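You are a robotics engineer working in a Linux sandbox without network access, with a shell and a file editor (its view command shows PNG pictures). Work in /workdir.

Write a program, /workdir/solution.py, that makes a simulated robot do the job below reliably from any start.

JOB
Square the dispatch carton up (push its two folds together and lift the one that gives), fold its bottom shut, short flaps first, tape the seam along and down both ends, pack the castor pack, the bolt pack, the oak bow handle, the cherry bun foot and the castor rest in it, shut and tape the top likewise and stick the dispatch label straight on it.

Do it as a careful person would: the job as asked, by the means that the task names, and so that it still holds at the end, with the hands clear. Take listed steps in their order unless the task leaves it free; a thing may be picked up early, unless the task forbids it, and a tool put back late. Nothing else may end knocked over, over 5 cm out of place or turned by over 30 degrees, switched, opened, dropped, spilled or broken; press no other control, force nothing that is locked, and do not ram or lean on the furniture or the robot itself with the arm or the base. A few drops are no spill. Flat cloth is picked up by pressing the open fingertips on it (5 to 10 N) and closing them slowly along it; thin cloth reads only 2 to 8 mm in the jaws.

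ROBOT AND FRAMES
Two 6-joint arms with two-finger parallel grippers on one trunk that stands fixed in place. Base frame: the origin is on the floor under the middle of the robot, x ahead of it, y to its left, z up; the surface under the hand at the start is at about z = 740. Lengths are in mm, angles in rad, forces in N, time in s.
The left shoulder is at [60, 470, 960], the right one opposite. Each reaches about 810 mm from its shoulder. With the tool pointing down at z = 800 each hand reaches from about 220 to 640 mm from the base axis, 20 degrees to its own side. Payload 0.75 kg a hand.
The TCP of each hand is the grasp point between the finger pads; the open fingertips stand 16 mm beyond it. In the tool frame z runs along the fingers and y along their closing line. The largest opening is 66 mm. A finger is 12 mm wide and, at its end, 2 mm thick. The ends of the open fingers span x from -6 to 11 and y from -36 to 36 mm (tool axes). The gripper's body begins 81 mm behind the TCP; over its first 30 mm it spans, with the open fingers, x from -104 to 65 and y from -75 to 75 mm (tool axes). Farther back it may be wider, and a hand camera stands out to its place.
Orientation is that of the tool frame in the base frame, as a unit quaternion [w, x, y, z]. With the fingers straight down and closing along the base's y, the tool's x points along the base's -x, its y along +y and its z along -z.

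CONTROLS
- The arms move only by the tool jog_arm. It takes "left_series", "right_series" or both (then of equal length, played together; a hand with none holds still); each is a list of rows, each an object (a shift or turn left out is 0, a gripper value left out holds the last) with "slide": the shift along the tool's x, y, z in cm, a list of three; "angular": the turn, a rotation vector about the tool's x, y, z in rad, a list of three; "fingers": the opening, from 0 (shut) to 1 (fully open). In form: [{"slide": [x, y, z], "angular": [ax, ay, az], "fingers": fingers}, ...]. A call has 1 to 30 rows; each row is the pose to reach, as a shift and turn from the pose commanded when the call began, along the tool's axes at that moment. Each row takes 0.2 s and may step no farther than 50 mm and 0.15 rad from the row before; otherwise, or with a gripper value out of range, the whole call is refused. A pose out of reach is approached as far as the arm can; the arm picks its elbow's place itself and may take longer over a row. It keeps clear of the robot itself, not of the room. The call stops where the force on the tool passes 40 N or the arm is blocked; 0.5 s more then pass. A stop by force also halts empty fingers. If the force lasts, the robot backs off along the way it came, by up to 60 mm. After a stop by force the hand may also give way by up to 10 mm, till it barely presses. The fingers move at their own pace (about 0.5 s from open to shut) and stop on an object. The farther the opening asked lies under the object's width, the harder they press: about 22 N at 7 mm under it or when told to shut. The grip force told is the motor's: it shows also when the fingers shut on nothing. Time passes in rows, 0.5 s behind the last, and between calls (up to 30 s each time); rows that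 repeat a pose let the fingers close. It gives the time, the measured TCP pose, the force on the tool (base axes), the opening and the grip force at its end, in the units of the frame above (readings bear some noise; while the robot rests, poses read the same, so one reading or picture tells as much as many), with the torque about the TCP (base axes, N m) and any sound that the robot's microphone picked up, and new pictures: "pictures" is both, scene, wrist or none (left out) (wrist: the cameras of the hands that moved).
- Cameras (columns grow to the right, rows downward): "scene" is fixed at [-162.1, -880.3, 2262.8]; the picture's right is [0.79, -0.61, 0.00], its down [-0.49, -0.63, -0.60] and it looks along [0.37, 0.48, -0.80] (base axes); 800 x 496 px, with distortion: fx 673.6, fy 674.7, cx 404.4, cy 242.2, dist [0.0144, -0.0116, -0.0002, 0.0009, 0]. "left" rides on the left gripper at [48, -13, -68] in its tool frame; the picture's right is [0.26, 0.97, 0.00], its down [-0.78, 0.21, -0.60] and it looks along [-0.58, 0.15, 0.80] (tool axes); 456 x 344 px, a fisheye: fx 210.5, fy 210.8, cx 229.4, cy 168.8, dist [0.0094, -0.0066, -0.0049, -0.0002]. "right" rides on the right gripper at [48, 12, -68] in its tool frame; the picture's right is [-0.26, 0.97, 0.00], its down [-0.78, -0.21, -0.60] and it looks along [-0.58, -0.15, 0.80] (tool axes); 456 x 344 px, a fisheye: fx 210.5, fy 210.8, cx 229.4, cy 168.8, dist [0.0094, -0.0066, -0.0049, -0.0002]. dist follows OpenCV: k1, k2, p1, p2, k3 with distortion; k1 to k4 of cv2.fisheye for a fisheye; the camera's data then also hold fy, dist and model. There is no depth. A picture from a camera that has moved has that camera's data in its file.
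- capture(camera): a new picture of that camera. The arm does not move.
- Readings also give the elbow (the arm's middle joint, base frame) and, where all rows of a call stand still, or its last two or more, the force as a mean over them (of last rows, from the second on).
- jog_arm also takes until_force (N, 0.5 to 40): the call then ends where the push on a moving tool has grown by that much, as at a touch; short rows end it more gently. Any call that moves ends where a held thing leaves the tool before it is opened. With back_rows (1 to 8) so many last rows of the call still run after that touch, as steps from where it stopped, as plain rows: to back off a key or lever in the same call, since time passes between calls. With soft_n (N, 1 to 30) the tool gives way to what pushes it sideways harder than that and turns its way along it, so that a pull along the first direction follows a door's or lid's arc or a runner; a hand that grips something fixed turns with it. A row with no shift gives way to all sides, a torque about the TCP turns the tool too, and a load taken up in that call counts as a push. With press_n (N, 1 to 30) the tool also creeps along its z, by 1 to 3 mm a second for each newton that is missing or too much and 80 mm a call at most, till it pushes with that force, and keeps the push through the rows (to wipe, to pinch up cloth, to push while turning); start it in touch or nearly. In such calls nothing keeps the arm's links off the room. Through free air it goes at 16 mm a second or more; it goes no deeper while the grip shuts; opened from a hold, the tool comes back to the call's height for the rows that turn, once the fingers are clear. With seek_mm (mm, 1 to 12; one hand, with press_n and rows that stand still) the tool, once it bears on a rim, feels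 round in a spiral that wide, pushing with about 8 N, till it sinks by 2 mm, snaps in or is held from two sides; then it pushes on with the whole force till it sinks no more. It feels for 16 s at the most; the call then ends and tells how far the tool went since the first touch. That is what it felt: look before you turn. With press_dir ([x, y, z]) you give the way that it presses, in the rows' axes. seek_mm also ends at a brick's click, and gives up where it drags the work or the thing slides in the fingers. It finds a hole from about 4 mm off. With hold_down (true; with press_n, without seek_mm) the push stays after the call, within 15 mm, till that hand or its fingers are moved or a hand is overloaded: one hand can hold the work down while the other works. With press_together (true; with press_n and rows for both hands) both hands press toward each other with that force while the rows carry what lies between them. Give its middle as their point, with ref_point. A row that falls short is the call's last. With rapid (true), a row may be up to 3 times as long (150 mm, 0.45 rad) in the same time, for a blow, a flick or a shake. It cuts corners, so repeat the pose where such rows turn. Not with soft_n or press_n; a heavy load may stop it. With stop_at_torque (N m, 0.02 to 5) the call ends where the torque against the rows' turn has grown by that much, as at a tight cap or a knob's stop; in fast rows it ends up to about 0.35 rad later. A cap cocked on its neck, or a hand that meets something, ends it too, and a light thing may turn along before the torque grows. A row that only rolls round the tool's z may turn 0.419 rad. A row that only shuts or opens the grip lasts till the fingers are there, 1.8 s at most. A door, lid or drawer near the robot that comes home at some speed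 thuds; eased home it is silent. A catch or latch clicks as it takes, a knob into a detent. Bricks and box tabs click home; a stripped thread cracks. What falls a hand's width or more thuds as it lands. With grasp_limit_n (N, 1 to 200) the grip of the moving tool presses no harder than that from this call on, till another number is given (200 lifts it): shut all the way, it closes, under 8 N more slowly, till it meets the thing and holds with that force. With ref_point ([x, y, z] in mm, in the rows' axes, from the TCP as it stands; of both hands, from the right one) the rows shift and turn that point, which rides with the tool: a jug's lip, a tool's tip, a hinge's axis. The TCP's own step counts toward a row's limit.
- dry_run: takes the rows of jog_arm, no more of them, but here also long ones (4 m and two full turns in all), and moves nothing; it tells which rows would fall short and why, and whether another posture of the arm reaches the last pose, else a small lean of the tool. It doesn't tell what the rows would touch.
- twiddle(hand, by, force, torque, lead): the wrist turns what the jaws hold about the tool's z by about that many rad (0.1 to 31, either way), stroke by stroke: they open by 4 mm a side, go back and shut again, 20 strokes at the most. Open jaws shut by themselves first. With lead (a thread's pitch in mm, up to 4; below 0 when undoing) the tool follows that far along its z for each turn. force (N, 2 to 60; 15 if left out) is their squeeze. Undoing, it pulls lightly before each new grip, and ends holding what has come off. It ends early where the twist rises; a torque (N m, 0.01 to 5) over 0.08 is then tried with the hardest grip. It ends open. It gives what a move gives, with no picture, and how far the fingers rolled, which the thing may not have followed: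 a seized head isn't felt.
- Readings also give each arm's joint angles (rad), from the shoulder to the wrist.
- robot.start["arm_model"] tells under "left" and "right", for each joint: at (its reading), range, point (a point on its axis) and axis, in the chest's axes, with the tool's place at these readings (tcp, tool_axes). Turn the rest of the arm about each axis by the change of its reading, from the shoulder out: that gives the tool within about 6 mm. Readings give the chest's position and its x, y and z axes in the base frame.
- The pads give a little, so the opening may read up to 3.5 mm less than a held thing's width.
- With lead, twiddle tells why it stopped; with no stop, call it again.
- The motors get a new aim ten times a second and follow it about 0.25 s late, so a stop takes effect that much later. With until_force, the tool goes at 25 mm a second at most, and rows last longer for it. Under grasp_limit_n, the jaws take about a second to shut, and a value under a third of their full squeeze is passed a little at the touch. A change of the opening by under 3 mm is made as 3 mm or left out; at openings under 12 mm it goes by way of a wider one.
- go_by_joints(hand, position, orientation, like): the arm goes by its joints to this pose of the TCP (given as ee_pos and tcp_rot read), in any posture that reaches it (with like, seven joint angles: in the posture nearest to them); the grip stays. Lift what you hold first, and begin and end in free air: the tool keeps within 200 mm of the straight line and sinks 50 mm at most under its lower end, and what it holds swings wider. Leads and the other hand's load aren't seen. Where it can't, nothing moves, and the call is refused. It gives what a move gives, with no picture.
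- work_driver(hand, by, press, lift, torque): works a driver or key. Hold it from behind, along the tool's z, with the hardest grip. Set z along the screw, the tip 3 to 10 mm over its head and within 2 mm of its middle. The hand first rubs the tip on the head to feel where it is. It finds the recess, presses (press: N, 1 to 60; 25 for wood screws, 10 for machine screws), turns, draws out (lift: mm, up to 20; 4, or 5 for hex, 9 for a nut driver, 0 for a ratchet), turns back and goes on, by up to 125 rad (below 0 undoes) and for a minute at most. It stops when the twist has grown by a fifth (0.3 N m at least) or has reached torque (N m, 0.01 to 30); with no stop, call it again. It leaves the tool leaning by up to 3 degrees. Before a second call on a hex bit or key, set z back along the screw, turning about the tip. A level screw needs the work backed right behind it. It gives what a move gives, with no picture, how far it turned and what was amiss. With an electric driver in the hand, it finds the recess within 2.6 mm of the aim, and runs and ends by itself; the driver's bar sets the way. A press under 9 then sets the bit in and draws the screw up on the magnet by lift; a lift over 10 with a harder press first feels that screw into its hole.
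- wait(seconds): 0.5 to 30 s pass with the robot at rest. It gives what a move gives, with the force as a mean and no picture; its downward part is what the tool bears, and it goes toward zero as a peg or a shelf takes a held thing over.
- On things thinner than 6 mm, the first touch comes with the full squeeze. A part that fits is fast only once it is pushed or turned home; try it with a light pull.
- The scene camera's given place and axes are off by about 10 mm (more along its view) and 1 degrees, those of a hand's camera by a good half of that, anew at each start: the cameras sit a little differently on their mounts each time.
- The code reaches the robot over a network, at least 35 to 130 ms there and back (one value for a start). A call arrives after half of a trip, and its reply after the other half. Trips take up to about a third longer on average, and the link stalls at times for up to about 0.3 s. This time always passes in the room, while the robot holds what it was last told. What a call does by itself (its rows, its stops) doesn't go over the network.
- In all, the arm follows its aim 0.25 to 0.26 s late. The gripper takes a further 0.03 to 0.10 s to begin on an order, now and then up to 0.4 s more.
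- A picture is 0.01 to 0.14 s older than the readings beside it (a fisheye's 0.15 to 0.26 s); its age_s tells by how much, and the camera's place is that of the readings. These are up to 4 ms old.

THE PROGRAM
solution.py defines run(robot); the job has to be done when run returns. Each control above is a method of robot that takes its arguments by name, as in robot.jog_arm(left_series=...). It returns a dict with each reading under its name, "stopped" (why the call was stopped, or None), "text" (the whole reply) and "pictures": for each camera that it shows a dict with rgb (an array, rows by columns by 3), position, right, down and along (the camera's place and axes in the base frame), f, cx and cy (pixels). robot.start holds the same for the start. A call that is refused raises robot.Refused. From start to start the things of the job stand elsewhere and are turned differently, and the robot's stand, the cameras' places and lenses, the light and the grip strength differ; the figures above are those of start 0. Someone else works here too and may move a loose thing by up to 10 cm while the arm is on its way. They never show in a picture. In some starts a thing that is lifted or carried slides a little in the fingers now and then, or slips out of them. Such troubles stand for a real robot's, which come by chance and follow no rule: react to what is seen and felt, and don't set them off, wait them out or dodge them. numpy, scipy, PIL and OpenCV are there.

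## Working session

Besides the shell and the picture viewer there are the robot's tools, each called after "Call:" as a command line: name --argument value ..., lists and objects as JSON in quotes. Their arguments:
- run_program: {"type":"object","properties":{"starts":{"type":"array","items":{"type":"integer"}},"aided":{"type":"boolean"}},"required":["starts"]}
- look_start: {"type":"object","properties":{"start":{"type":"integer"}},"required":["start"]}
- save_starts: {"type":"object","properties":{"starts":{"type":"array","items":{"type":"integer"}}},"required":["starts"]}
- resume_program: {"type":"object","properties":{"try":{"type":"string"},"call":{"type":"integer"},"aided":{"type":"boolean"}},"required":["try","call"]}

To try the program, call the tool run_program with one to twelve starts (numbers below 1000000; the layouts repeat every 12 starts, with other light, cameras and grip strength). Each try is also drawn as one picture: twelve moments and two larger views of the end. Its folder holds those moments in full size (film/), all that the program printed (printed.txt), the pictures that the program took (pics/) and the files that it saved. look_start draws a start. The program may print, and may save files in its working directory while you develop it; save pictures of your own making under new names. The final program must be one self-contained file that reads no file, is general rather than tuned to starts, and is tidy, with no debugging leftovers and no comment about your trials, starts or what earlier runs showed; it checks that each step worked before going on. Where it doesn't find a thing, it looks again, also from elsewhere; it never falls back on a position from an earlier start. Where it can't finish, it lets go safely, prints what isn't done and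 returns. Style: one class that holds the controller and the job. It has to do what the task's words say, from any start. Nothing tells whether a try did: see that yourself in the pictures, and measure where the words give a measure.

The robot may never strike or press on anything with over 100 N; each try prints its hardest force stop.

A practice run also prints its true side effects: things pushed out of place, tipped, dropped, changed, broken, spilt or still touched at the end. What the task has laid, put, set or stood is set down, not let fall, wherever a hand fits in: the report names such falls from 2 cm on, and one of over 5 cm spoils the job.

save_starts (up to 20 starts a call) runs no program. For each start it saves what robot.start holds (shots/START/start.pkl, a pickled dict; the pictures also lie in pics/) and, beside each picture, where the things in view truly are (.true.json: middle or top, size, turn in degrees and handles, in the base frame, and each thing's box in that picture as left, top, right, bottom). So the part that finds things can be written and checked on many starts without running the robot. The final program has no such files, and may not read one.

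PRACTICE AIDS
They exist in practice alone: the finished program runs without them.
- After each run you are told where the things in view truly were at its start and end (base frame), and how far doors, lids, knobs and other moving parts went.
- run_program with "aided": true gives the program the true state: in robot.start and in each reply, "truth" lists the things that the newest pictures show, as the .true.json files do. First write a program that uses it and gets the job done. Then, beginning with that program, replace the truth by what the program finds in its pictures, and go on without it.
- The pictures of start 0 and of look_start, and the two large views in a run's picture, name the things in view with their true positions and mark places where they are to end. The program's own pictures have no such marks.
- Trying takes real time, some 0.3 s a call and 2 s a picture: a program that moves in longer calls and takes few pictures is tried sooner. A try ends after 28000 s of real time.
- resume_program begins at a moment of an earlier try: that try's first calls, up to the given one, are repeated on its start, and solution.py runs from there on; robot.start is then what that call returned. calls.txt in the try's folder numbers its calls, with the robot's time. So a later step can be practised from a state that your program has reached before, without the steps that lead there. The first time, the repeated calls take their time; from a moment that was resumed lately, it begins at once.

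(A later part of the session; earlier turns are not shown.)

```bash
cd /workdir; cat dev/p1.py
```

```text
class CartonJob:
    """The controller of both arms and the job that they do."""

    def __init__(self, robot):
        self.robot = robot
        self.now = dict(robot.start)
        self.offset = {h: np.zeros(6) for h in HANDS}     # joint zeros, rad
        self.mount = {h: np.zeros(6) for h in HANDS}      # camera mount errors, mm and mrad
        self.lead = {h: np.zeros(6) for h in HANDS}       # friction that is being made up for
        self.trim = {h: np.zeros(6) for h in HANDS}
        self.load = {h: None for h in HANDS}              # weight in N and its place in the tool
        self.carried = {h: [] for h in HANDS}             # outline of the load, in the tool
        self.contact = {h: np.zeros(3) for h in HANDS}    # where in the tool a push acts
        self.box = vec(440, -40, 90)                      # x, y and heading of the carton's seam
        self.rack = 0.0                                   # by how much it is out of square
        self.roll = None                                  # about the seam; 0 is upright, None flat
        self.bends = np.zeros((2, 2))                     # bottom and top: short and long flaps
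        self.former = None                                # roll and bends before an unchecked step
        self.flat = None                                  # the carton's pose while it is flat
        self.gun = self.gun_grip = None                   # the gun's roller in the tool, and its seat
        self.gun_rest = self.gun_park = None              # poses: where it belongs, where it waits
        self.label_roll = 0                               # of the hand that holds the label
        self.label_laid = False
        self.spots = {}                                   # where the items were last seen
        self.heard = []                                   # the sounds so far
        self.lens, self.sent, self.plan, self.goal = {}, {}, {}, {}
        for h in HANDS:
            self.lens[h] = self.as_view(h, robot.start["pictures"][h])
            self.take_as_is(h)
        self.init_job()

    # ------------------------------------------------------------ readings

    def read_pose(self, h):
        w, x, y, z = self.now[h + "_tcp_rot"]
        return vec(*self.now[h + "_ee_pos"]), Rotation.from_quat([x, y, z, w]).as_matrix()

    def read_joints(self, h):
        told = np.delete(vec(*self.now[h + "_joint angles"]), 2)
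        return self.nearest(h, *self.read_pose(h), told, strict=False)

    def joints(self, h):
        q = self.read_joints(h)
        return q + self.offset[h] + FLEX * forward(h, q)[3]

    def pose(self, h):
        """Where the TCP truly is."""
        return forward(h, self.joints(h))[:2]

    def tip(self, h):
        p, R = self.pose(h)
        return p + TIP * R[:, 2]

    def width(self, h):
        return float(self.now[h + "_grip_width"])

    def force(self, h):
        return vec(*self.now[h + "_force"])

    def holds(self, h):
        return len(self.carried[h]) > 0

    def forget_load(self, h):
        self.load[h], self.carried[h], self.contact[h] = None, [], np.zeros(3)

    def on_box(self, point):
        """A point in the standing carton's frame: along the seam, across it and over the rim."""
        return Rz(-self.box[2]) @ (point - vec(*self.box[:2], TABLE + self.rim))

    @property
    def rim(self):
        """Height of the standing carton's upper flaps when they are shut."""
        return CENTRE_HEIGHT[self.roll] + 51

    @property
    def upper(self):
        """Which end of the standing carton is up: 0 the bottom, 1 the top."""
        return int(self.roll == 0)

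    @property
    def solids(self):
        return carton(np.r_[self.box, self.rack], self.roll, self.bends)

    @property
    def bulk(self):
        """Half length, half width and height of the room that the carton takes."""
        if self.roll is None:
            return np.zeros(3)
        return np.abs((np.vstack(self.solids) - vec(*self.box[:2], TABLE)) @ Rz(self.box[2])).max(0)

    # ------------------------------------------------------------ motion

    @staticmethod
    def nearest(h, p, R, q, strict=True):
        found = [q + wrap(k - q, 2 * np.pi) for k in inverse(h, p, R)]
        if found:
            return min(found, key=lambda k: np.abs(k - q).sum())
        if strict:
            raise Trouble(f"the {h} hand cannot reach {np.round(p)}")
        return q

    def take_as_is(self, h):
        """After a stop the robot holds the measured pose: plan on from there."""
        q = self.read_joints(h)
        self.sent[h] = forward(h, q - SAG * forward(h, q)[3])[:2]
        self.plan[h] = self.joints(h)
        opening = self.goal[h][2] if h in self.goal else FULL_OPEN
        self.goal[h] = (*self.pose(h), opening, np.zeros(3))
        self.lead[h] = np.zeros(6)

    def command(self, h, q, push):
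        """The pose to ask for so that the soft joints come to q and the tool pushes so."""
        _, R, J, weight = forward(h, q)
        self.lead[h] = np.clip(self.lead[h] + 3 * (q - self.plan[h]), -FRICTION, FRICTION)
        self.plan[h] = q
        wrench = np.r_[push, np.cross(R @ self.contact[h], push) / 1000]
        if self.load[h]:
            newton, place = self.load[h]
            wrench = wrench + newton * np.r_[Z, np.cross(R @ place, Z) / 1000]
        q = q - self.offset[h] - (FLEX + SAG) * weight + J.T @ wrench / STIFFNESS
        q = np.clip(q + self.lead[h] + self.trim[h], JOINT_LOW + 0.02, JOINT_HIGH - 0.02)
        return forward(h, q)[:2]

    def call(self, name, **args):
        try:
            reply = getattr(self.robot, name)(**args)
        except self.robot.Refused as refusal:
            raise Trouble(f"a move was refused: {refusal}") from refusal
        self.now.update(reply)
        self.heard += (reply.get("heard") or "").split(", ")
        return reply

    def play(self, paths, hold=0, **options):
        """Run rows (p, R, opening, push) of true poses."""
        count = max(len(path) for path in paths.values()) + hold
        solved = {}
        for h, path in paths.items():
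            q, solved[h] = self.plan[h], []
            for way in path + path[-1:] * (count - len(path)):
                q = self.nearest(h, way[0], way[1], q)
                if joint_margin(q - self.offset[h]) < -0.03:
                    raise Trouble(f"the {h} arm cannot turn far enough at {np.round(way[0])}")
                solved[h].append((q, way))
        rows = {h: [] for h in paths}
        last = {h: self.sent[h] for h in paths}
        for k in range(count):
            poses = {h: self.command(h, solved[h][k][0], solved[h][k][1][3]) for h in paths}
            n = max(self.steps(last[h], poses[h], 49, 0.148) for h in paths)
            for h in paths:
                self.goal[h] = solved[h][k][1]
                rows[h] += [(*self.between(last[h], poses[h], (i + 1) / n), self.goal[h][2])
                            for i in range(n)]
            last = poses
        for k in range(0, len(next(iter(rows.values()))), 30):
            series = {}
            for h in paths:
                p0, R0 = self.sent[h]
                series[h + "_series"] = [
                    {"slide": (R0.T @ (p - p0) / 10).tolist(), "angular": rotvec(R0.T @ R).tolist(),
                     "fingers": float(np.clip(g / FULL_OPEN, 0, 1))} for p, R, g in rows[h][k:k + 30]]
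            reply = self.call("jog_arm", **series, **options)
            for h in paths:
                self.sent[h] = rows[h][k:k + 30][-1][:2]
            if reply["stopped"] or "out of reach" in reply["text"]:
                for h in paths:
                    self.take_as_is(h)
                raise Trouble(f"a move ended early: {reply['stopped'] or 'the arm fell short'}")
        for h in paths:
            self.plan[h] = self.nearest(h, *self.goal[h][:2], self.joints(h))

    @staticmethod
    def steps(a, b, shift, turn):
        return max(1, int(np.ceil(max(norm(b[0] - a[0]) / shift, norm(rotvec(b[1] @ a[1].T)) / turn))))

    @staticmethod
    def between(a, b, k):
        return a[0] + k * (b[0] - a[0]), rot(k * rotvec(b[1] @ a[1].T)) @ a[1]

    def move(self, ways, step=36, **options):
        """Straight lines through waypoints (p, R, opening, push); the hands keep in step.
        An opening that is left out stays as it is, a push that is left out is none."""
        paths, last = {h: [] for h in ways}, {h: self.goal[h] for h in ways}
        for k in range(max(len(w) for w in ways.values())):
            ahead = {}
            for h, w in ways.items():
                p, R, g, push = (*w[min(k, len(w) - 1)], None, None)[:4]
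                ahead[h] = (vec(*p), R, last[h][2] if g is None else g,
                            np.zeros(3) if push is None else vec(*push))
            n = max(max(self.steps(last[h], ahead[h], step, min(0.12, step / 150)),
                        int(norm(ahead[h][3] - last[h][3]) * 2 / step)) for h in ways)
            for h, (_, _, g, push) in ahead.items():
                paths[h] += [(*self.between(last[h], ahead[h], i / n), g,
                              last[h][3] + (push - last[h][3]) * i / n) for i in range(1, n + 1)]
            last = ahead
        return self.play(paths, **options)

    def give(self, h, way, direction):
        """By how many mm a newton along a direction pushes the hand from a pose."""
        J = forward(h, self.nearest(h, *way[:2], self.plan[h], strict=False))[2][:3]
        return 1000 * norm(J / STIFFNESS @ J.T @ direction)

    def make_up(self, h, along=(1, 1, 0)):
        """Add what the hand has fallen short of its goal to all further commands."""
        miss = (self.goal[h][0] - self.pose(h)[0]) * along / 1000
        self.trim[h] += np.linalg.lstsq(forward(h, self.plan[h])[2], np.r_[miss, 0, 0, 0], rcond=0.02)[0]

    def posture(self, h, ways):
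        """How well the arm can run through poses, the joint angles to begin with, and how far
        the joints then stay from their limits."""
        best, route = (-10.0, None, -9.0), ways[:1]
        for a, b in zip(ways, ways[1:]):
            n = self.steps(a, b, 60, 0.2)
            route += [self.between(a, b, k / n) for k in range(1, n + 1)]
        for first in inverse(h, *ways[0][:2]):
            q, margin = first, 0.25
            for way in route:
                reached = self.nearest(h, way[0], way[1], q, strict=False)
                margin, q = min(margin, joint_margin(reached - self.offset[h]) - 9 * (reached is q)), reached
            merit = margin - 0.3 * (margin < 0) - 0.03 * np.abs(first - self.plan[h]).max() - 0.02 * abs(first[3])
            best = max(best, (merit, first, margin), key=lambda b: b[0])
        return best

    def clearance(self, h, postures):
        """How far a hand and what it carries stay from the carton and the things on the table."""
        shape = np.vstack([HAND_OUTLINE, *self.carried[h]])
        points = np.vstack([p + shape @ R.T for p, R, _, _ in (forward(h, q) for q in postures)])
        return min(gap(points, self.box, self.bulk), points[:, 2].min() - TABLE - 65)

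    def swing(self, ways, hold=0, tries=3):
        """Go through free air, along lines of the joints that arch over what is in the way,
        to each hand's first waypoint, in the posture that suits the further ones."""
        arcs, n = {}, 1
        for h, way in ways.items():
            start, end = self.plan[h], self.posture(h, way)[1]
            if end is None or joint_margin(end - self.offset[h]) < -0.03:
                raise Trouble(f"the {h} hand cannot reach {np.round(way[0][0])}")
            wanted = min(25, self.clearance(h, (start, end)) - 3)
            for arch in np.arange(0, 0.61, 0.1):
                def arc(k, start=start, end=end, arch=arch):
                    return start + (end - start) * k - vec(0, arch, 0, 0, 0, 0) * np.sin(np.pi * k)
                if self.clearance(h, map(arc, np.linspace(0, 1, 16))) > wanted:
                    break
            probe = [forward(h, arc(k / 8)) for k in range(9)]
            n = max(n, int(np.abs(end - start).max() / 0.2) + 1,
                    *(-(-self.steps(a, b, 44 / 20, 0.135 / 20) * 8 // 20) for a, b in zip(probe, probe[1:])))
            arcs[h] = arc, (*way[0], self.goal[h][2])[2]
        try:
            self.play({h: [(*forward(h, arc(k / n))[:2], opening, np.zeros(3)) for k in range(1, n + 1)]
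                       for h, (arc, opening) in arcs.items()}, hold)
        except Trouble:
            # Rows can stall where a wrist is straight; a joint move gets through there.
            if not tries or self.now["stopped"] or min(abs(self.plan[h][4]) for h in ways) > 0.25:
                raise
            for h, (arc, _) in arcs.items():
                self.jump(h, self.plan[h], arc(1)[4])
            self.swing(ways, hold, tries - 1)

    def jump(self, h, q, side=0):
        """The robot's own joint move, which also makes the commanded pose known. A wrist that is
        nearly straight is bent, to the given side."""
        if abs(q[4]) < 0.25:
            q = np.r_[q[:4], np.copysign(0.3, side or q[4]), q[5]]
        p, R = self.command(h, q, np.zeros(3))
        x, y, z, w = Rotation.from_matrix(R).as_quat().tolist()
        reply = self.call("go_by_joints", hand=h, position=p.tolist(), orientation=[w, x, y, z],
                          like=np.insert(q, 2, 0).tolist())
        self.sent[h], self.goal[h] = (p, R), (*forward(h, q)[:2], self.goal[h][2], np.zeros(3))
        if reply["stopped"]:
            self.take_as_is(h)

    def draw_back(self):
        """Raise both hands out of whatever they are at."""
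        for _ in range(3):
            paths = {}
            for h in HANDS:
                self.trim[h] = np.zeros(6)
                self.plan[h] = q = self.joints(h)
                paths[h] = [(*forward(h, q)[:2], self.goal[h][2], np.zeros(3))] * 2
                while paths[h][-1][0][2] < 1090 and len(paths[h]) < 30:
                    p, R, *rest = paths[h][-1]
                    up = self.nearest(h, p + 20 * Z, R, q, strict=False)
                    straight = joint_margin(up) > 0.05 and 0 < np.abs(up - q).max() < 0.2
                    q = up if straight else q - vec(0, 0.05, 0, 0, 0, 0)
                    paths[h].append((*forward(h, q)[:2], *rest))
            with suppress(Trouble):
                self.play(paths)
                break
        for h in HANDS:
            with suppress(Trouble):
                self.jump(h, self.joints(h))

    def insist(self, step, *args, tries=3):
        """Do a step; where it goes wrong, draw back and begin it anew."""
        for left in reversed(range(tries)):
            try:
                return step(*args)
            except Trouble as trouble:
                self.P('  !!', step.__name__, trouble)
                self.draw_back()
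                if not left:
                    raise
                self.find_box()

    def grip(self, openings, rows=3, **options):
        return self.play({h: [(*self.goal[h][:2], g, self.goal[h][3])] * rows
                          for h, g in openings.items()}, **options)

    # ------------------------------------------------------------ cameras

    def as_view(self, h, picture):
        p, R = self.read_pose(h)
        view = {k: picture[k] for k in ("rgb", "f", "fy", "cx", "cy", "dist")}
        looks = np.array([picture["right"], picture["down"], picture["along"]], float).T
        u, _, w = np.linalg.svd(R.T @ looks)
        q = self.read_joints(h)
        view.update(hand=h, q=q + FLEX * forward(h, q)[3], opening=self.width(h),
                    seat=(R.T @ (vec(*picture["position"]) - p), u @ w))
        return view

    def look(self, h):
        return self.as_view(h, self.call("capture", camera=h)["pictures"][h])

    def view_pose(self, h, target, eye, head, up=10):
        """Tool pose that has the camera at eye, with target a little over the picture's middle
        and the picture's lower edge toward the heading."""
        place, looks = self.lens[h]["seat"]
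        R = axes(target - eye, Rz(head) @ X) @ Rx(-up) @ looks.T
        return eye - R @ place, R
```

```bash
cd /workdir; dev/lg runs/081_start31 | grep -n '' | sed -n 25,110p
```

```text
25: fit 99 [417.1 -89.7 135.2 -0.5] q0.86 err [0.1 -2.7 -0.8] [-1 -1.1 0.7] [0.9 1.1 0.4]
26:[99] fold_long_flaps t=200.7 C[355, -148, 876] y-44 t90 a=88.6 babo=53 bat=2 fbo=51 lbo=89 rbo=88 
27: find tape gun [355.1 -333.4 -8.3] 0.967479674796748
28: near [-2.7 0.7 0.5] 0.9801324503311258
29: near [-1.5 -0.3 0.4] 0.8188976377952756
30: in hand [-2.4 4.7 53 -0 ] 0.98
31:109 measured g52 tw-0.7 true [-228 189 -70] model [-234 179 -70] F [-0.9 -1.1 -5.7]
32: fit 112 [415.4 -87.6 135.8 -0 ] q0.93 err [-1.6 -0.6 -0.2]
33: astride 8
34: in hand [-2.6 5.7 50.8 0.6] 0.98
35:117 measured g50 tw-0.3 true [-180 -6 -1] model [-188 -7 -6] F [3.5 3 -4.7]
36:118 (-160, -56, -35) g50 tw-0.3 true [-153 -2 -51] model [-160 -0 -56] F [-3.2 -3.9 -4 ]
37:119 (-135, -52, -35, (8, 1)) g49 tw7.4 true [-134 -8 -62] model [-125 -4 -50] F [-9.7 -1.6 -5.3]
38: >> 120 heard: rip, rip
39:120 (-135, -6, -25, (7, 3)) g50 tw7.9 true [-134 -9 -9] model [-121 -8 2] F [-4.5 -0.8 -6.3]
40: in hand [-2.5 5.7 61.1 5.4] 0.62
41:121 measured g50 tw7.9 true [-134 -9 -9] model [-121 -8 2] F [-4.5 -0.8 -6.3]
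42: >> 122 heard: rip, rip, rip
43:122 (-65, 13, 20, (2, -14)) g50 tw1.1 true [-61 -3 13] model [-61 -1 15] F [-1.8 -0.5 8.5]
44: in hand [2.2 5.9 50 2.8] 0.96
45:125 measured g50 tw1.3 true [-62 -5 12] model [-61 -3 15] F [-1.9 -0.6 8 ]
46: >> 126 heard: rip, rip
47:126 (20, 13, 23, (2, -14)) g51 tw7.3 true [6 -3 12] model [25 -1 9] F [-2 0.7 6.1]
48: in hand [1.4 5.5 51.2 8 ] 0.94
49:127 measured g51 tw7.3 true [6 -3 12] model [25 2 9] F [-2 0.7 6.1]
50: >> 128 heard: rip, rip
51:128 (100, 13, 35, (2, -11)) g52 tw7.2 true [92 0 12] model [110 2 5] F [-2.9 2.1 0.2]
52: in hand [1.4 5.4 51.1 8.2] 0.92
53:129 measured g52 tw7.2 true [92 0 12] model [110 2 5] F [-2.9 2.1 0.2]
54:130 (136, -8, 62, (-1, -3)) g52 tw0.1 true [137 -1 -16] model [138 2 -13] F [0.7 0.4 -3.4]
55: in hand [3.5 5.8 51.7 1.7] 0.93
56:131 measured g52 tw0.7 true [136 -1 -15] model [138 5 -13] F [0.7 0.4 -3.4]
57: >> 132 heard: rip
58:132 (135, -50, 62, (-9, -2)) g52 tw-7.6 true [137 -5 -68] model [121 -2 -48] F [6 -0.3 -2.3]
59:133 (136, -55, 36, (-6, -1)) g52 tw-7.6 true [147 -6 -61] model [124 -4 -48] F [6.5 -3.4 -1.6]
60:134 (170, 20, 30) g47 tw-2.6 true [177 -20 12] model [168 -1 20] F [0.1 -0.6 -5.4]
61: !! lay_tape the tape was not cut
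62: >> 139 heard: snap
63: fit 141 [416.1 -91.2 136.3 -0 ] q0.96 err [0.1 -2.2 0.3]
64: in hand [6.5 8.8 37.7 -1.6] 0.98
65:143 measured g38 tw-1.0 true [-307 169 -9] model [-307 171 -8] F [-0.1 -2.2 -4.1]
66: find tape gun [361.3 -332.8 -8.4] 0.9927007299270073
67: near [-3.4 0.5 0.5] 0.9205298013245033
68: near [-1.2 -0.1 0.2] 0.8359375
69: in hand [-3.5 5.1 53.3 0.1] 0.98
70:158 measured g52 tw-0.3 true [-231 183 -68] model [-235 179 -67] F [-0.3 -0.3 -5.3]
71: fit 161 [415.9 -91.6 136.4 -0.1] q0.94 err [-0.1 -2.6 0.4]
72: astride 8
73: in hand [-3.1 6.4 50.4 1.1] 0.94
74:166 measured g50 tw-0.3 true [-179 -5 -0] model [-188 -7 -8] F [3.7 2.4 -4 ]
75:167 (-160, -56, -35) g50 tw-0.2 true [-152 2 -45] model [-160 -0 -52] F [-3.5 -1.5 -3.3]
76: >> 168 heard: rip
77:168 (-135, -52, -35, (8, 1)) g50 tw7.9 true [-135 -4 -62] model [-126 -4 -50] F [-7.5 -1.7 -5.7]
78: >> 169 heard: rip
79:169 (-135, -6, -25, (7, 3)) g51 tw8.3 true [-136 -6 -10] model [-124 -6 1] F [-6 -0.7 -6.5]
80: in hand [-2.9 6.1 61.8 5.1] 0.59
81:170 measured g51 tw8.3 true [-136 -6 -10] model [-124 -6 1] F [-6 -0.7 -6.5]
82: >> 171 heard: rip, rip
83:171 (-65, 13, 20, (2, -14)) g51 tw0.9 true [-58 0 12] model [-61 0 15] F [-1.6 -0.9 8.9]
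84: in hand [0.8 7.5 50.6 2.6] 0.96
85:174 measured g51 tw0.4 true [-54 1 12] model [-60 2 14] F [-0.8 -1.2 8.9]
86: >> 175 heard: rip
87:175 (20, 13, 23, (2, -14)) g52 tw7.0 true [11 1 12] model [25 1 9] F [-2.8 2.5 4.5]
88: in hand [-0.5 6 52.3 8.1] 0.96
89:176 measured g52 tw6.7 true [12 -1 12] model [25 4 9] F [-2.8 2.5 4.5]
90: >> 177 heard: rip, rip
91:177 (100, 13, 35, (2, -11)) g52 tw7.3 true [94 -6 12] model [109 2 5] F [-1.8 2.7 0.7]
92: in hand [0.4 5.6 52.6 8.2] 0.96
93:178 measured g52 tw7.3 true [94 -6 12] model [109 3 5] F [-1.8 2.7 0.7]
94:179 (136, -8, 62, (-1, -3)) g53 tw0.0 true [141 -4 -16] model [139 1 -12] F [0.5 -0.5 -3 ]
95: in hand [2.2 6.8 52.6 1.5] 0.98
96:180 measured g53 tw0.0 true [141 -4 -16] model [139 2 -12] F [0.5 -0.5 -3 ]
97: >> 181 heard: rip
98:181 (135, -50, 62, (-9, -2)) g53 tw-7.9 true [137 -7 -70] model [119 -4 -48] F [6.1 0.3 -2.5]
99:182 (136, -55, 36, (-6, -1)) g53 tw-7.9 true [149 -9 -63] model [124 -5 -49] F [7.2 -4.4 -1.6]
100:183 (170, 20, 30) g47 tw-3.7 true [184 -25 10] model [170 -2 19] F [-0.1 -0.4 -5.4]
101: !! lay_tape the tape was not cut
102: >> 188 heard: snap
103: fit 190 [417.3 -96.6 136.4 -0.1] q0.96 err [-0.7 -2.6 -0.6]
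104: in hand [2.4 11.1 39.8 -0.8] 0.98
105:192 measured g40 tw-1.3 true [-301 172 1] model [-303 164 2] F [-0.7 -1.8 -3.5]
106: find tape gun [363.1 -331.6 -8.5] 0.9925925925925926
107: near [-3.3 2.3 0.2] 0.9797297297297297
108: near [-1.2 -1.6 -0.2] 0.8467741935483871
109: in hand [-2.5 5.4 53.2 0.1] 0.96
110:207 measured g52 tw-0.4 true [-225 179 -69] model [-231 171 -69] F [-0.6 0.2 -5.4]
```

```bash
cd /workdir; for d in runs/081_start* runs/076_start*; do echo == $d; dev/lg $d | grep -E '\(135, -50, 62|\(136, -55, 36|\(170, 20|\(165, |snap|not cut' | cut -c1-120; done | head -170
```

```text
== runs/081_start14
132 (135, -50, 62, (-9, -2)) g59 tw-7.5 true [138 9 -69] model [113 -3 -46] F [5 0.1 -3.4]
 >> 133 heard: snap
133 (136, -55, 36, (-6, -1)) g58 tw-7.9 true [152 5 -63] model [117 -4 -49] F [5.8 -2.2 -1.9]
134 (170, 20, 30) g57 tw-7.4 true [202 6 10] model [166 -1 20] F [-0.1 0.1 -5.7]
 >> 308 heard: rip, snap, rip
 >> 309 heard: snap, rip
 >> 321 heard: rip, snap, rip
321 (135, -50, 62, (-9, -2)) g60 tw-8.6 true [141 10 -75] model [111 -1 -48] F [4.5 0.4 -3.2]
322 (136, -55, 36, (-6, -1)) g60 tw-8.5 true [155 8 -65] model [116 -2 -51] F [4.7 -3.6 -4 ]
 >> 323 heard: snap
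323 (170, 20, 30) g60 tw-8.0 true [207 10 10] model [168 -0 20] F [-0.4 0.4 -5.4]
 >> 359 heard: rip, snap, rip
 >> 360 heard: snap, rip, rip
 >> 372 heard: rip, snap, rip
372 (135, -50, 62, (-9, -2)) g61 tw-7.1 true [139 6 -71] model [110 -2 -49] F [4.2 0.1 -2.9]
373 (136, -55, 36, (-6, -1)) g60 tw-7.5 true [154 0 -66] model [116 -3 -52] F [4 -2.4 -3.4]
 >> 374 heard: snap
374 (170, 20, 30) g60 tw-7.4 true [208 3 10] model [168 -2 20] F [0.4 0.2 -6.2]
 >> 410 heard: rip, snap, rip
 >> 411 heard: snap, rip, rip
 >> 423 heard: rip, snap, rip
423 (135, -50, 62, (-9, -2)) g60 tw-7.1 true [138 6 -71] model [109 -2 -49] F [4.4 -1 -3.5]
424 (136, -55, 36, (-6, -1)) g60 tw-7.1 true [152 4 -65] model [114 -1 -53] F [4.2 -2.7 -3.4]
 >> 425 heard: snap
425 (170, 20, 30) g59 tw-7.3 true [210 5 12] model [169 -0 21] F [-0.3 -0.4 -6.3]
== runs/081_start23
 >> 123 heard: snap
136 (135, -50, 62, (-9, -2)) g49 tw9.2 true [-77 -21 12] model [89 -15 -13] F [2.1 -1.8 8.8]
137 (136, -55, 36, (-6, -1)) g51 tw12.9 true [-85 -22 14] model [97 -20 -8] F [2 -1.4 12.7]
138 (170, 20, 30) g51 tw1.7 true [18 -8 13] model [169 -0 23] F [1.1 -1.5 -4.7]
 !! lay_tape the tape was not cut
 >> 143 heard: snap
194 (135, -50, 62, (-9, -2)) g60 tw-3.4 true [136 8 -57] model [124 -3 -48] F [5.9 -0.2 -2.8]
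 >> 195 heard: snap
195 (136, -55, 36, (-6, -1)) g61 tw-5.1 true [144 10 -60] model [122 -3 -51] F [6.7 -3.6 -2.8]
196 (170, 20, 30) g61 tw-4.3 true [189 12 11] model [168 -1 18] F [-0.3 0.6 -6.6]
== runs/081_start28
132 (135, -50, 62, (-9, -2)) g49 tw-7.3 true [136 -2 -68] model [116 -4 -48] F [4.8 -0.3 -1.7]
133 (136, -55, 36, (-6, -1)) g48 tw-7.4 true [148 -4 -61] model [120 -4 -50] F [6.6 -3.4 -1.9]
134 (170, 20, 30) g47 tw-6.8 true [198 -3 15] model [171 -0 22] F [-0.2 -0.6 -4.8]
 >> 135 heard: snap
 >> 304 heard: rip, snap, rip
 >> 305 heard: snap, rip, rip
 >> 317 heard: rip, snap, rip
317 (135, -50, 62, (-9, -2)) g54 tw-8.4 true [138 1 -73] model [115 -2 -50] F [5.2 0.9 -2.4]
318 (136, -55, 36, (-6, -1)) g54 tw-7.6 true [151 -1 -63] model [121 -2 -51] F [5.7 -2.2 -2.2]
 >> 319 heard: snap
319 (170, 20, 30) g50 tw-5.2 true [191 -10 14] model [169 1 21] F [0.1 -0.7 -5.5]
== runs/081_start30
154 (135, -50, 62, (-9, -2)) g60 tw-3.7 true [136 3 -62] model [123 -1 -48] F [5.9 0.4 -2.1]
 >> 155 heard: snap
155 (136, -55, 36, (-6, -1)) g61 tw-4.5 true [143 4 -59] model [123 -4 -51] F [5.9 -3.3 -1.2]
156 (170, 20, 30) g60 tw-4.6 true [190 4 15] model [169 -1 21] F [0.9 -0.3 -5.5]
 >> 331 heard: rip, snap, rip
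 >> 332 heard: snap, rip, rip
 >> 344 heard: rip, snap, rip
344 (135, -50, 62, (-9, -2)) g62 tw-4.3 true [138 7 -63] model [122 -1 -48] F [7 -0.3 -2.9]
 >> 345 heard: snap
345 (136, -55, 36, (-6, -1)) g62 tw-5.0 true [147 4 -61] model [123 -3 -51] F [7.7 -2.2 -2.3]
346 (170, 20, 30) g62 tw-5.1 true [197 5 13] model [172 -2 20] F [0.1 -0.4 -5.9]
== runs/081_start31
132 (135, -50, 62, (-9, -2)) g52 tw-7.6 true [137 -5 -68] model [121 -2 -48] F [6 -0.3 -2.3]
133 (136, -55, 36, (-6, -1)) g52 tw-7.6 true [147 -6 -61] model [124 -4 -48] F [6.5 -3.4 -1.6]
134 (170, 20, 30) g47 tw-2.6 true [177 -20 12] model [168 -1 20] F [0.1 -0.6 -5.4]
 !! lay_tape the tape was not cut
 >> 139 heard: snap
181 (135, -50, 62, (-9, -2)) g53 tw-7.9 true [137 -7 -70] model [119 -4 -48] F [6.1 0.3 -2.5]
182 (136, -55, 36, (-6, -1)) g53 tw-7.9 true [149 -9 -63] model [124 -5 -49] F [7.2 -4.4 -1.6]
183 (170, 20, 30) g47 tw-3.7 true [184 -25 10] model [170 -2 19] F [-0.1 -0.4 -5.4]
 !! lay_tape the tape was not cut
 >> 188 heard: snap
230 (135, -50, 62, (-9, -2)) g53 tw-7.4 true [136 -6 -68] model [120 -2 -48] F [5.4 0.4 -2.7]
231 (136, -55, 36, (-6, -1)) g53 tw-7.3 true [147 -11 -63] model [124 -5 -50] F [7.1 -2.1 -0.8]
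232 (170, 20, 30) g49 tw-1.6 true [177 -21 12] model [169 -2 20] F [1.3 -0.5 -5.2]
 !! lay_tape the tape was not cut
 >> 237 heard: snap
288 (135, -50, 62, (-9, -2)) g54 tw-8.2 true [137 3 -70] model [119 -3 -48] F [5.9 0.8 -1.8]
289 (136, -55, 36, (-6, -1)) g53 tw-8.2 true [149 -2 -62] model [123 -5 -49] F [6.5 -4 -1.7]
290 (170, 20, 30) g47 tw-4.4 true [186 -16 11] model [170 -1 20] F [0.8 -0.2 -6.1]
 !! lay_tape the tape was not cut
Traceback run:1812 g:1957 seal:1760 insist:735 lay_tape:1747 tape:1425 Trouble('the tape was not cut')
 >> 297 heard: snap
== runs/081_start32
149 (135, -50, 62, (-9, -2)) g59 tw-6.8 true [137 1 -67] model [122 -2 -47] F [7.1 0.3 -2.6]
150 (136, -55, 36, (-6, -1)) g59 tw-7.5 true [149 -2 -63] model [124 -4 -50] F [7.1 -3.4 -1.6]
151 (170, 20, 30) g59 tw-7.4 true [196 1 11] model [169 -1 21] F [-0.6 -0.6 -5.1]
 !! lay_tape the tape was not cut
 >> 156 heard: snap
198 (135, -50, 62, (-9, -2)) g58 tw-4.9 true [135 0 -63] model [123 -0 -48] F [6 0.9 -2.4]
 >> 199 heard: snap
199 (136, -55, 36, (-6, -1)) g59 tw-6.4 true [147 -1 -63] model [124 -3 -51] F [6.8 -2.4 -0.9]
200 (170, 20, 30) g59 tw-5.9 true [193 2 11] model [170 -0 21] F [1.1 0 -5.3]
 >> 383 heard: rip, snap, rip
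 >> 384 heard: snap, rip, rip
 >> 396 heard: rip, snap, rip
396 (135, -50, 62, (-9, -2)) g60 tw-7.1 true [137 4 -69] model [121 -1 -50] F [6.2 1 -2.5]
397 (136, -55, 36, (-6, -1)) g60 tw-7.4 true [149 3 -64] model [125 -3 -52] F [6.2 -2.9 -1.6]
 >> 398 heard: snap
398 (170, 20, 30) g60 tw-7.5 true [197 2 11] model [170 -2 20] F [-0 -0.8 -6 ]
== runs/076_start18
133 (135, -50, 62, (-9, -2)) g59 tw-4.1 true [135 4 -59] model [125 -2 -50] F [6.5 0.8 -2.3]
 >> 134 heard: snap
134 (136, -55, 36, (-6, -1)) g60 tw-4.6 true [140 6 -58] model [124 -3 -51] F [7.3 -3.1 -3.1]
 >> 310 heard: snap, rip, rip
 >> 322 heard: rip, snap, rip
322 (135, -50, 62, (-9, -2)) g59 tw-3.8 true [134 6 -60] model [127 1 -50] F [6.6 0.2 -1.3]
 >> 323 heard: snap
323 (136, -55, 36, (-6, -1)) g59 tw-6.1 true [142 4 -60] model [124 -2 -51] F [6.4 -2.1 -2 ]
== runs/076_start21
133 (135, -50, 62, (-9, -2)) g60 tw-6.0 true [136 3 -64] model [118 -0 -48] F [4.9 -0.3 -2.5]
134 (136, -55, 36, (-6, -1)) g60 tw-6.0 true [145 -0 -60] model [121 -3 -51] F [6.5 -3.3 -2.1]
 >> 135 heard: snap
 >> 333 heard: snap, rip, rip
 >> 345 heard: rip, snap, rip
345 (135, -50, 62, (-9, -2)) g57 tw-5.4 true [134 2 -68] model [122 1 -52] F [3.6 2.1 -2.3]
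346 (136, -55, 36, (-6, -1)) g58 tw-6.9 true [148 -1 -64] model [124 -1 -53] F [7.3 -3.1 -2.5]
 >> 347 heard: snap
== runs/076_start22
133 (135, -50, 62, (-9, -2)) g56 tw-2.9 true [135 -3 -59] model [125 -2 -49] F [5.8 0.7 -3.6]
 >> 134 heard: snap
134 (136, -55, 36, (-6, -1)) g57 tw-4.8 true [144 -5 -60] model [125 -4 -51] F [7.3 -2.9 -1.6]
 >> 318 heard: snap, rip, snap, rip, rip
 >> 330 heard: rip, snap, rip
330 (135, -50, 62, (-9, -2)) g56 tw-4.6 true [137 4 -65] model [123 1 -52] F [4.4 2.1 -3.2]
 >> 331 heard: snap
331 (136, -55, 36, (-6, -1)) g57 tw-5.5 true [146 1 -61] model [124 -3 -52] F [7 -2.9 -2.5]
== runs/076_start23
133 (135, -50, 62, (-9, -2)) g57 tw-2.5 true [136 7 -55] model [123 -2 -48] F [6.4 -0.1 -2.1]
 >> 134 heard: snap
134 (136, -55, 36, (-6, -1)) g57 tw-4.4 true [143 3 -58] model [121 -5 -52] F [7 -3 -3]
== runs/076_start25
138 (135, -50, 62, (-9, -2)) g57 tw-7.8 true [137 -2 -66] model [125 -1 -48] F [5.6 0.1 -1.9]
 >> 139 heard: snap
139 (136, -55, 36, (-6, -1)) g57 tw-7.5 true [146 -4 -60] model [127 -4 -50] F [8.7 -1.8 -0.8]
 >> 323 heard: rip, snap, rip
 >> 324 heard: snap, rip, rip
 >> 336 heard: rip, snap, rip
336 (135, -50, 62, (-9, -2)) g59 tw-6.9 true [138 5 -65] model [124 -0 -49] F [7.1 0.1 -2.4]
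337 (136, -55, 36, (-6, -1)) g59 tw-7.2 true [147 3 -62] model [125 -2 -51] F [6.2 -2.9 -1.3]
 >> 338 heard: snap
 >> 397 heard: rip, snap, rip
 >> 398 heard: snap, rip, rip
 >> 410 heard: rip, snap, rip
410 (135, -50, 62, (-9, -2)) g58 tw-5.1 true [135 1 -63] model [123 -1 -50] F [5.9 0.2 -2.6]
 >> 411 heard: snap
411 (136, -55, 36, (-6, -1)) g58 tw-6.1 true [144 0 -62] model [124 -2 -52] F [7.4 -2.5 -1.6]
== runs/076_start27
133 (135, -50, 62, (-9, -2)) g57 tw-2.3 true [135 -8 -57] model [128 -1 -49] F [6.4 0.2 -2.5]
 >> 134 heard: snap
134 (136, -55, 36, (-6, -1)) g57 tw-3.8 true [142 -10 -59] model [127 -2 -51] F [6.5 -3 -1.8]
 >> 303 heard: rip, snap, rip
 >> 304 heard: snap, rip, rip
 >> 316 heard: rip, snap, rip
316 (135, -50, 62, (-9, -2)) g58 tw-4.0 true [137 0 -62] model [124 -0 -50] F [5.9 0.8 -2 ]
317 (136, -55, 36, (-6, -1)) g58 tw-5.3 true [148 -3 -63] model [125 -2 -53] F [5.9 -2.3 -2.9]
 >> 318 heard: snap
== runs/076_start28
== runs/076_start29
133 (135, -50, 62, (-9, -2)) g56 tw-3.7 true [135 -4 -60] model [127 -2 -49] F [6.9 0.7 -2.1]
 >> 134 heard: snap
134 (136, -55, 36, (-6, -1)) g56 tw-4.3 true [141 -7 -60] model [126 -3 -51] F [6.7 -3.4 -1.7]
 >> 310 heard: snap, rip, rip
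 >> 322 heard: rip, snap, rip
322 (135, -50, 62, (-9, -2)) g57 tw-6.1 true [138 1 -66] model [124 0 -50] F [5.9 0.1 -3.1]
323 (136, -55, 36, (-6, -1)) g57 tw-7.1 true [150 -3 -63] model [126 -1 -51] F [6.5 -2.3 -2.6]
 >> 324 heard: snap
```

```bash
cd /workdir; grep -n 'ROLLER\|GUN_\|HUB\|HANDLE' dev/p0.py
```

```text
370:HUB, ROLLER, HANDLE = lathe((38, 20), (38, 21)) + vec(78, 28, 0), vec(180, -33, 0), 22.0
371:GUN_GRIP = vec(0, 6, 56, 0)         # as gun_in_tool takes it
372:GUN_OUTLINE = np.array([(u, v, w) for u, v in ((191, -44), (75, 79), (130, 27), (20, 27), (-115, 0))
```

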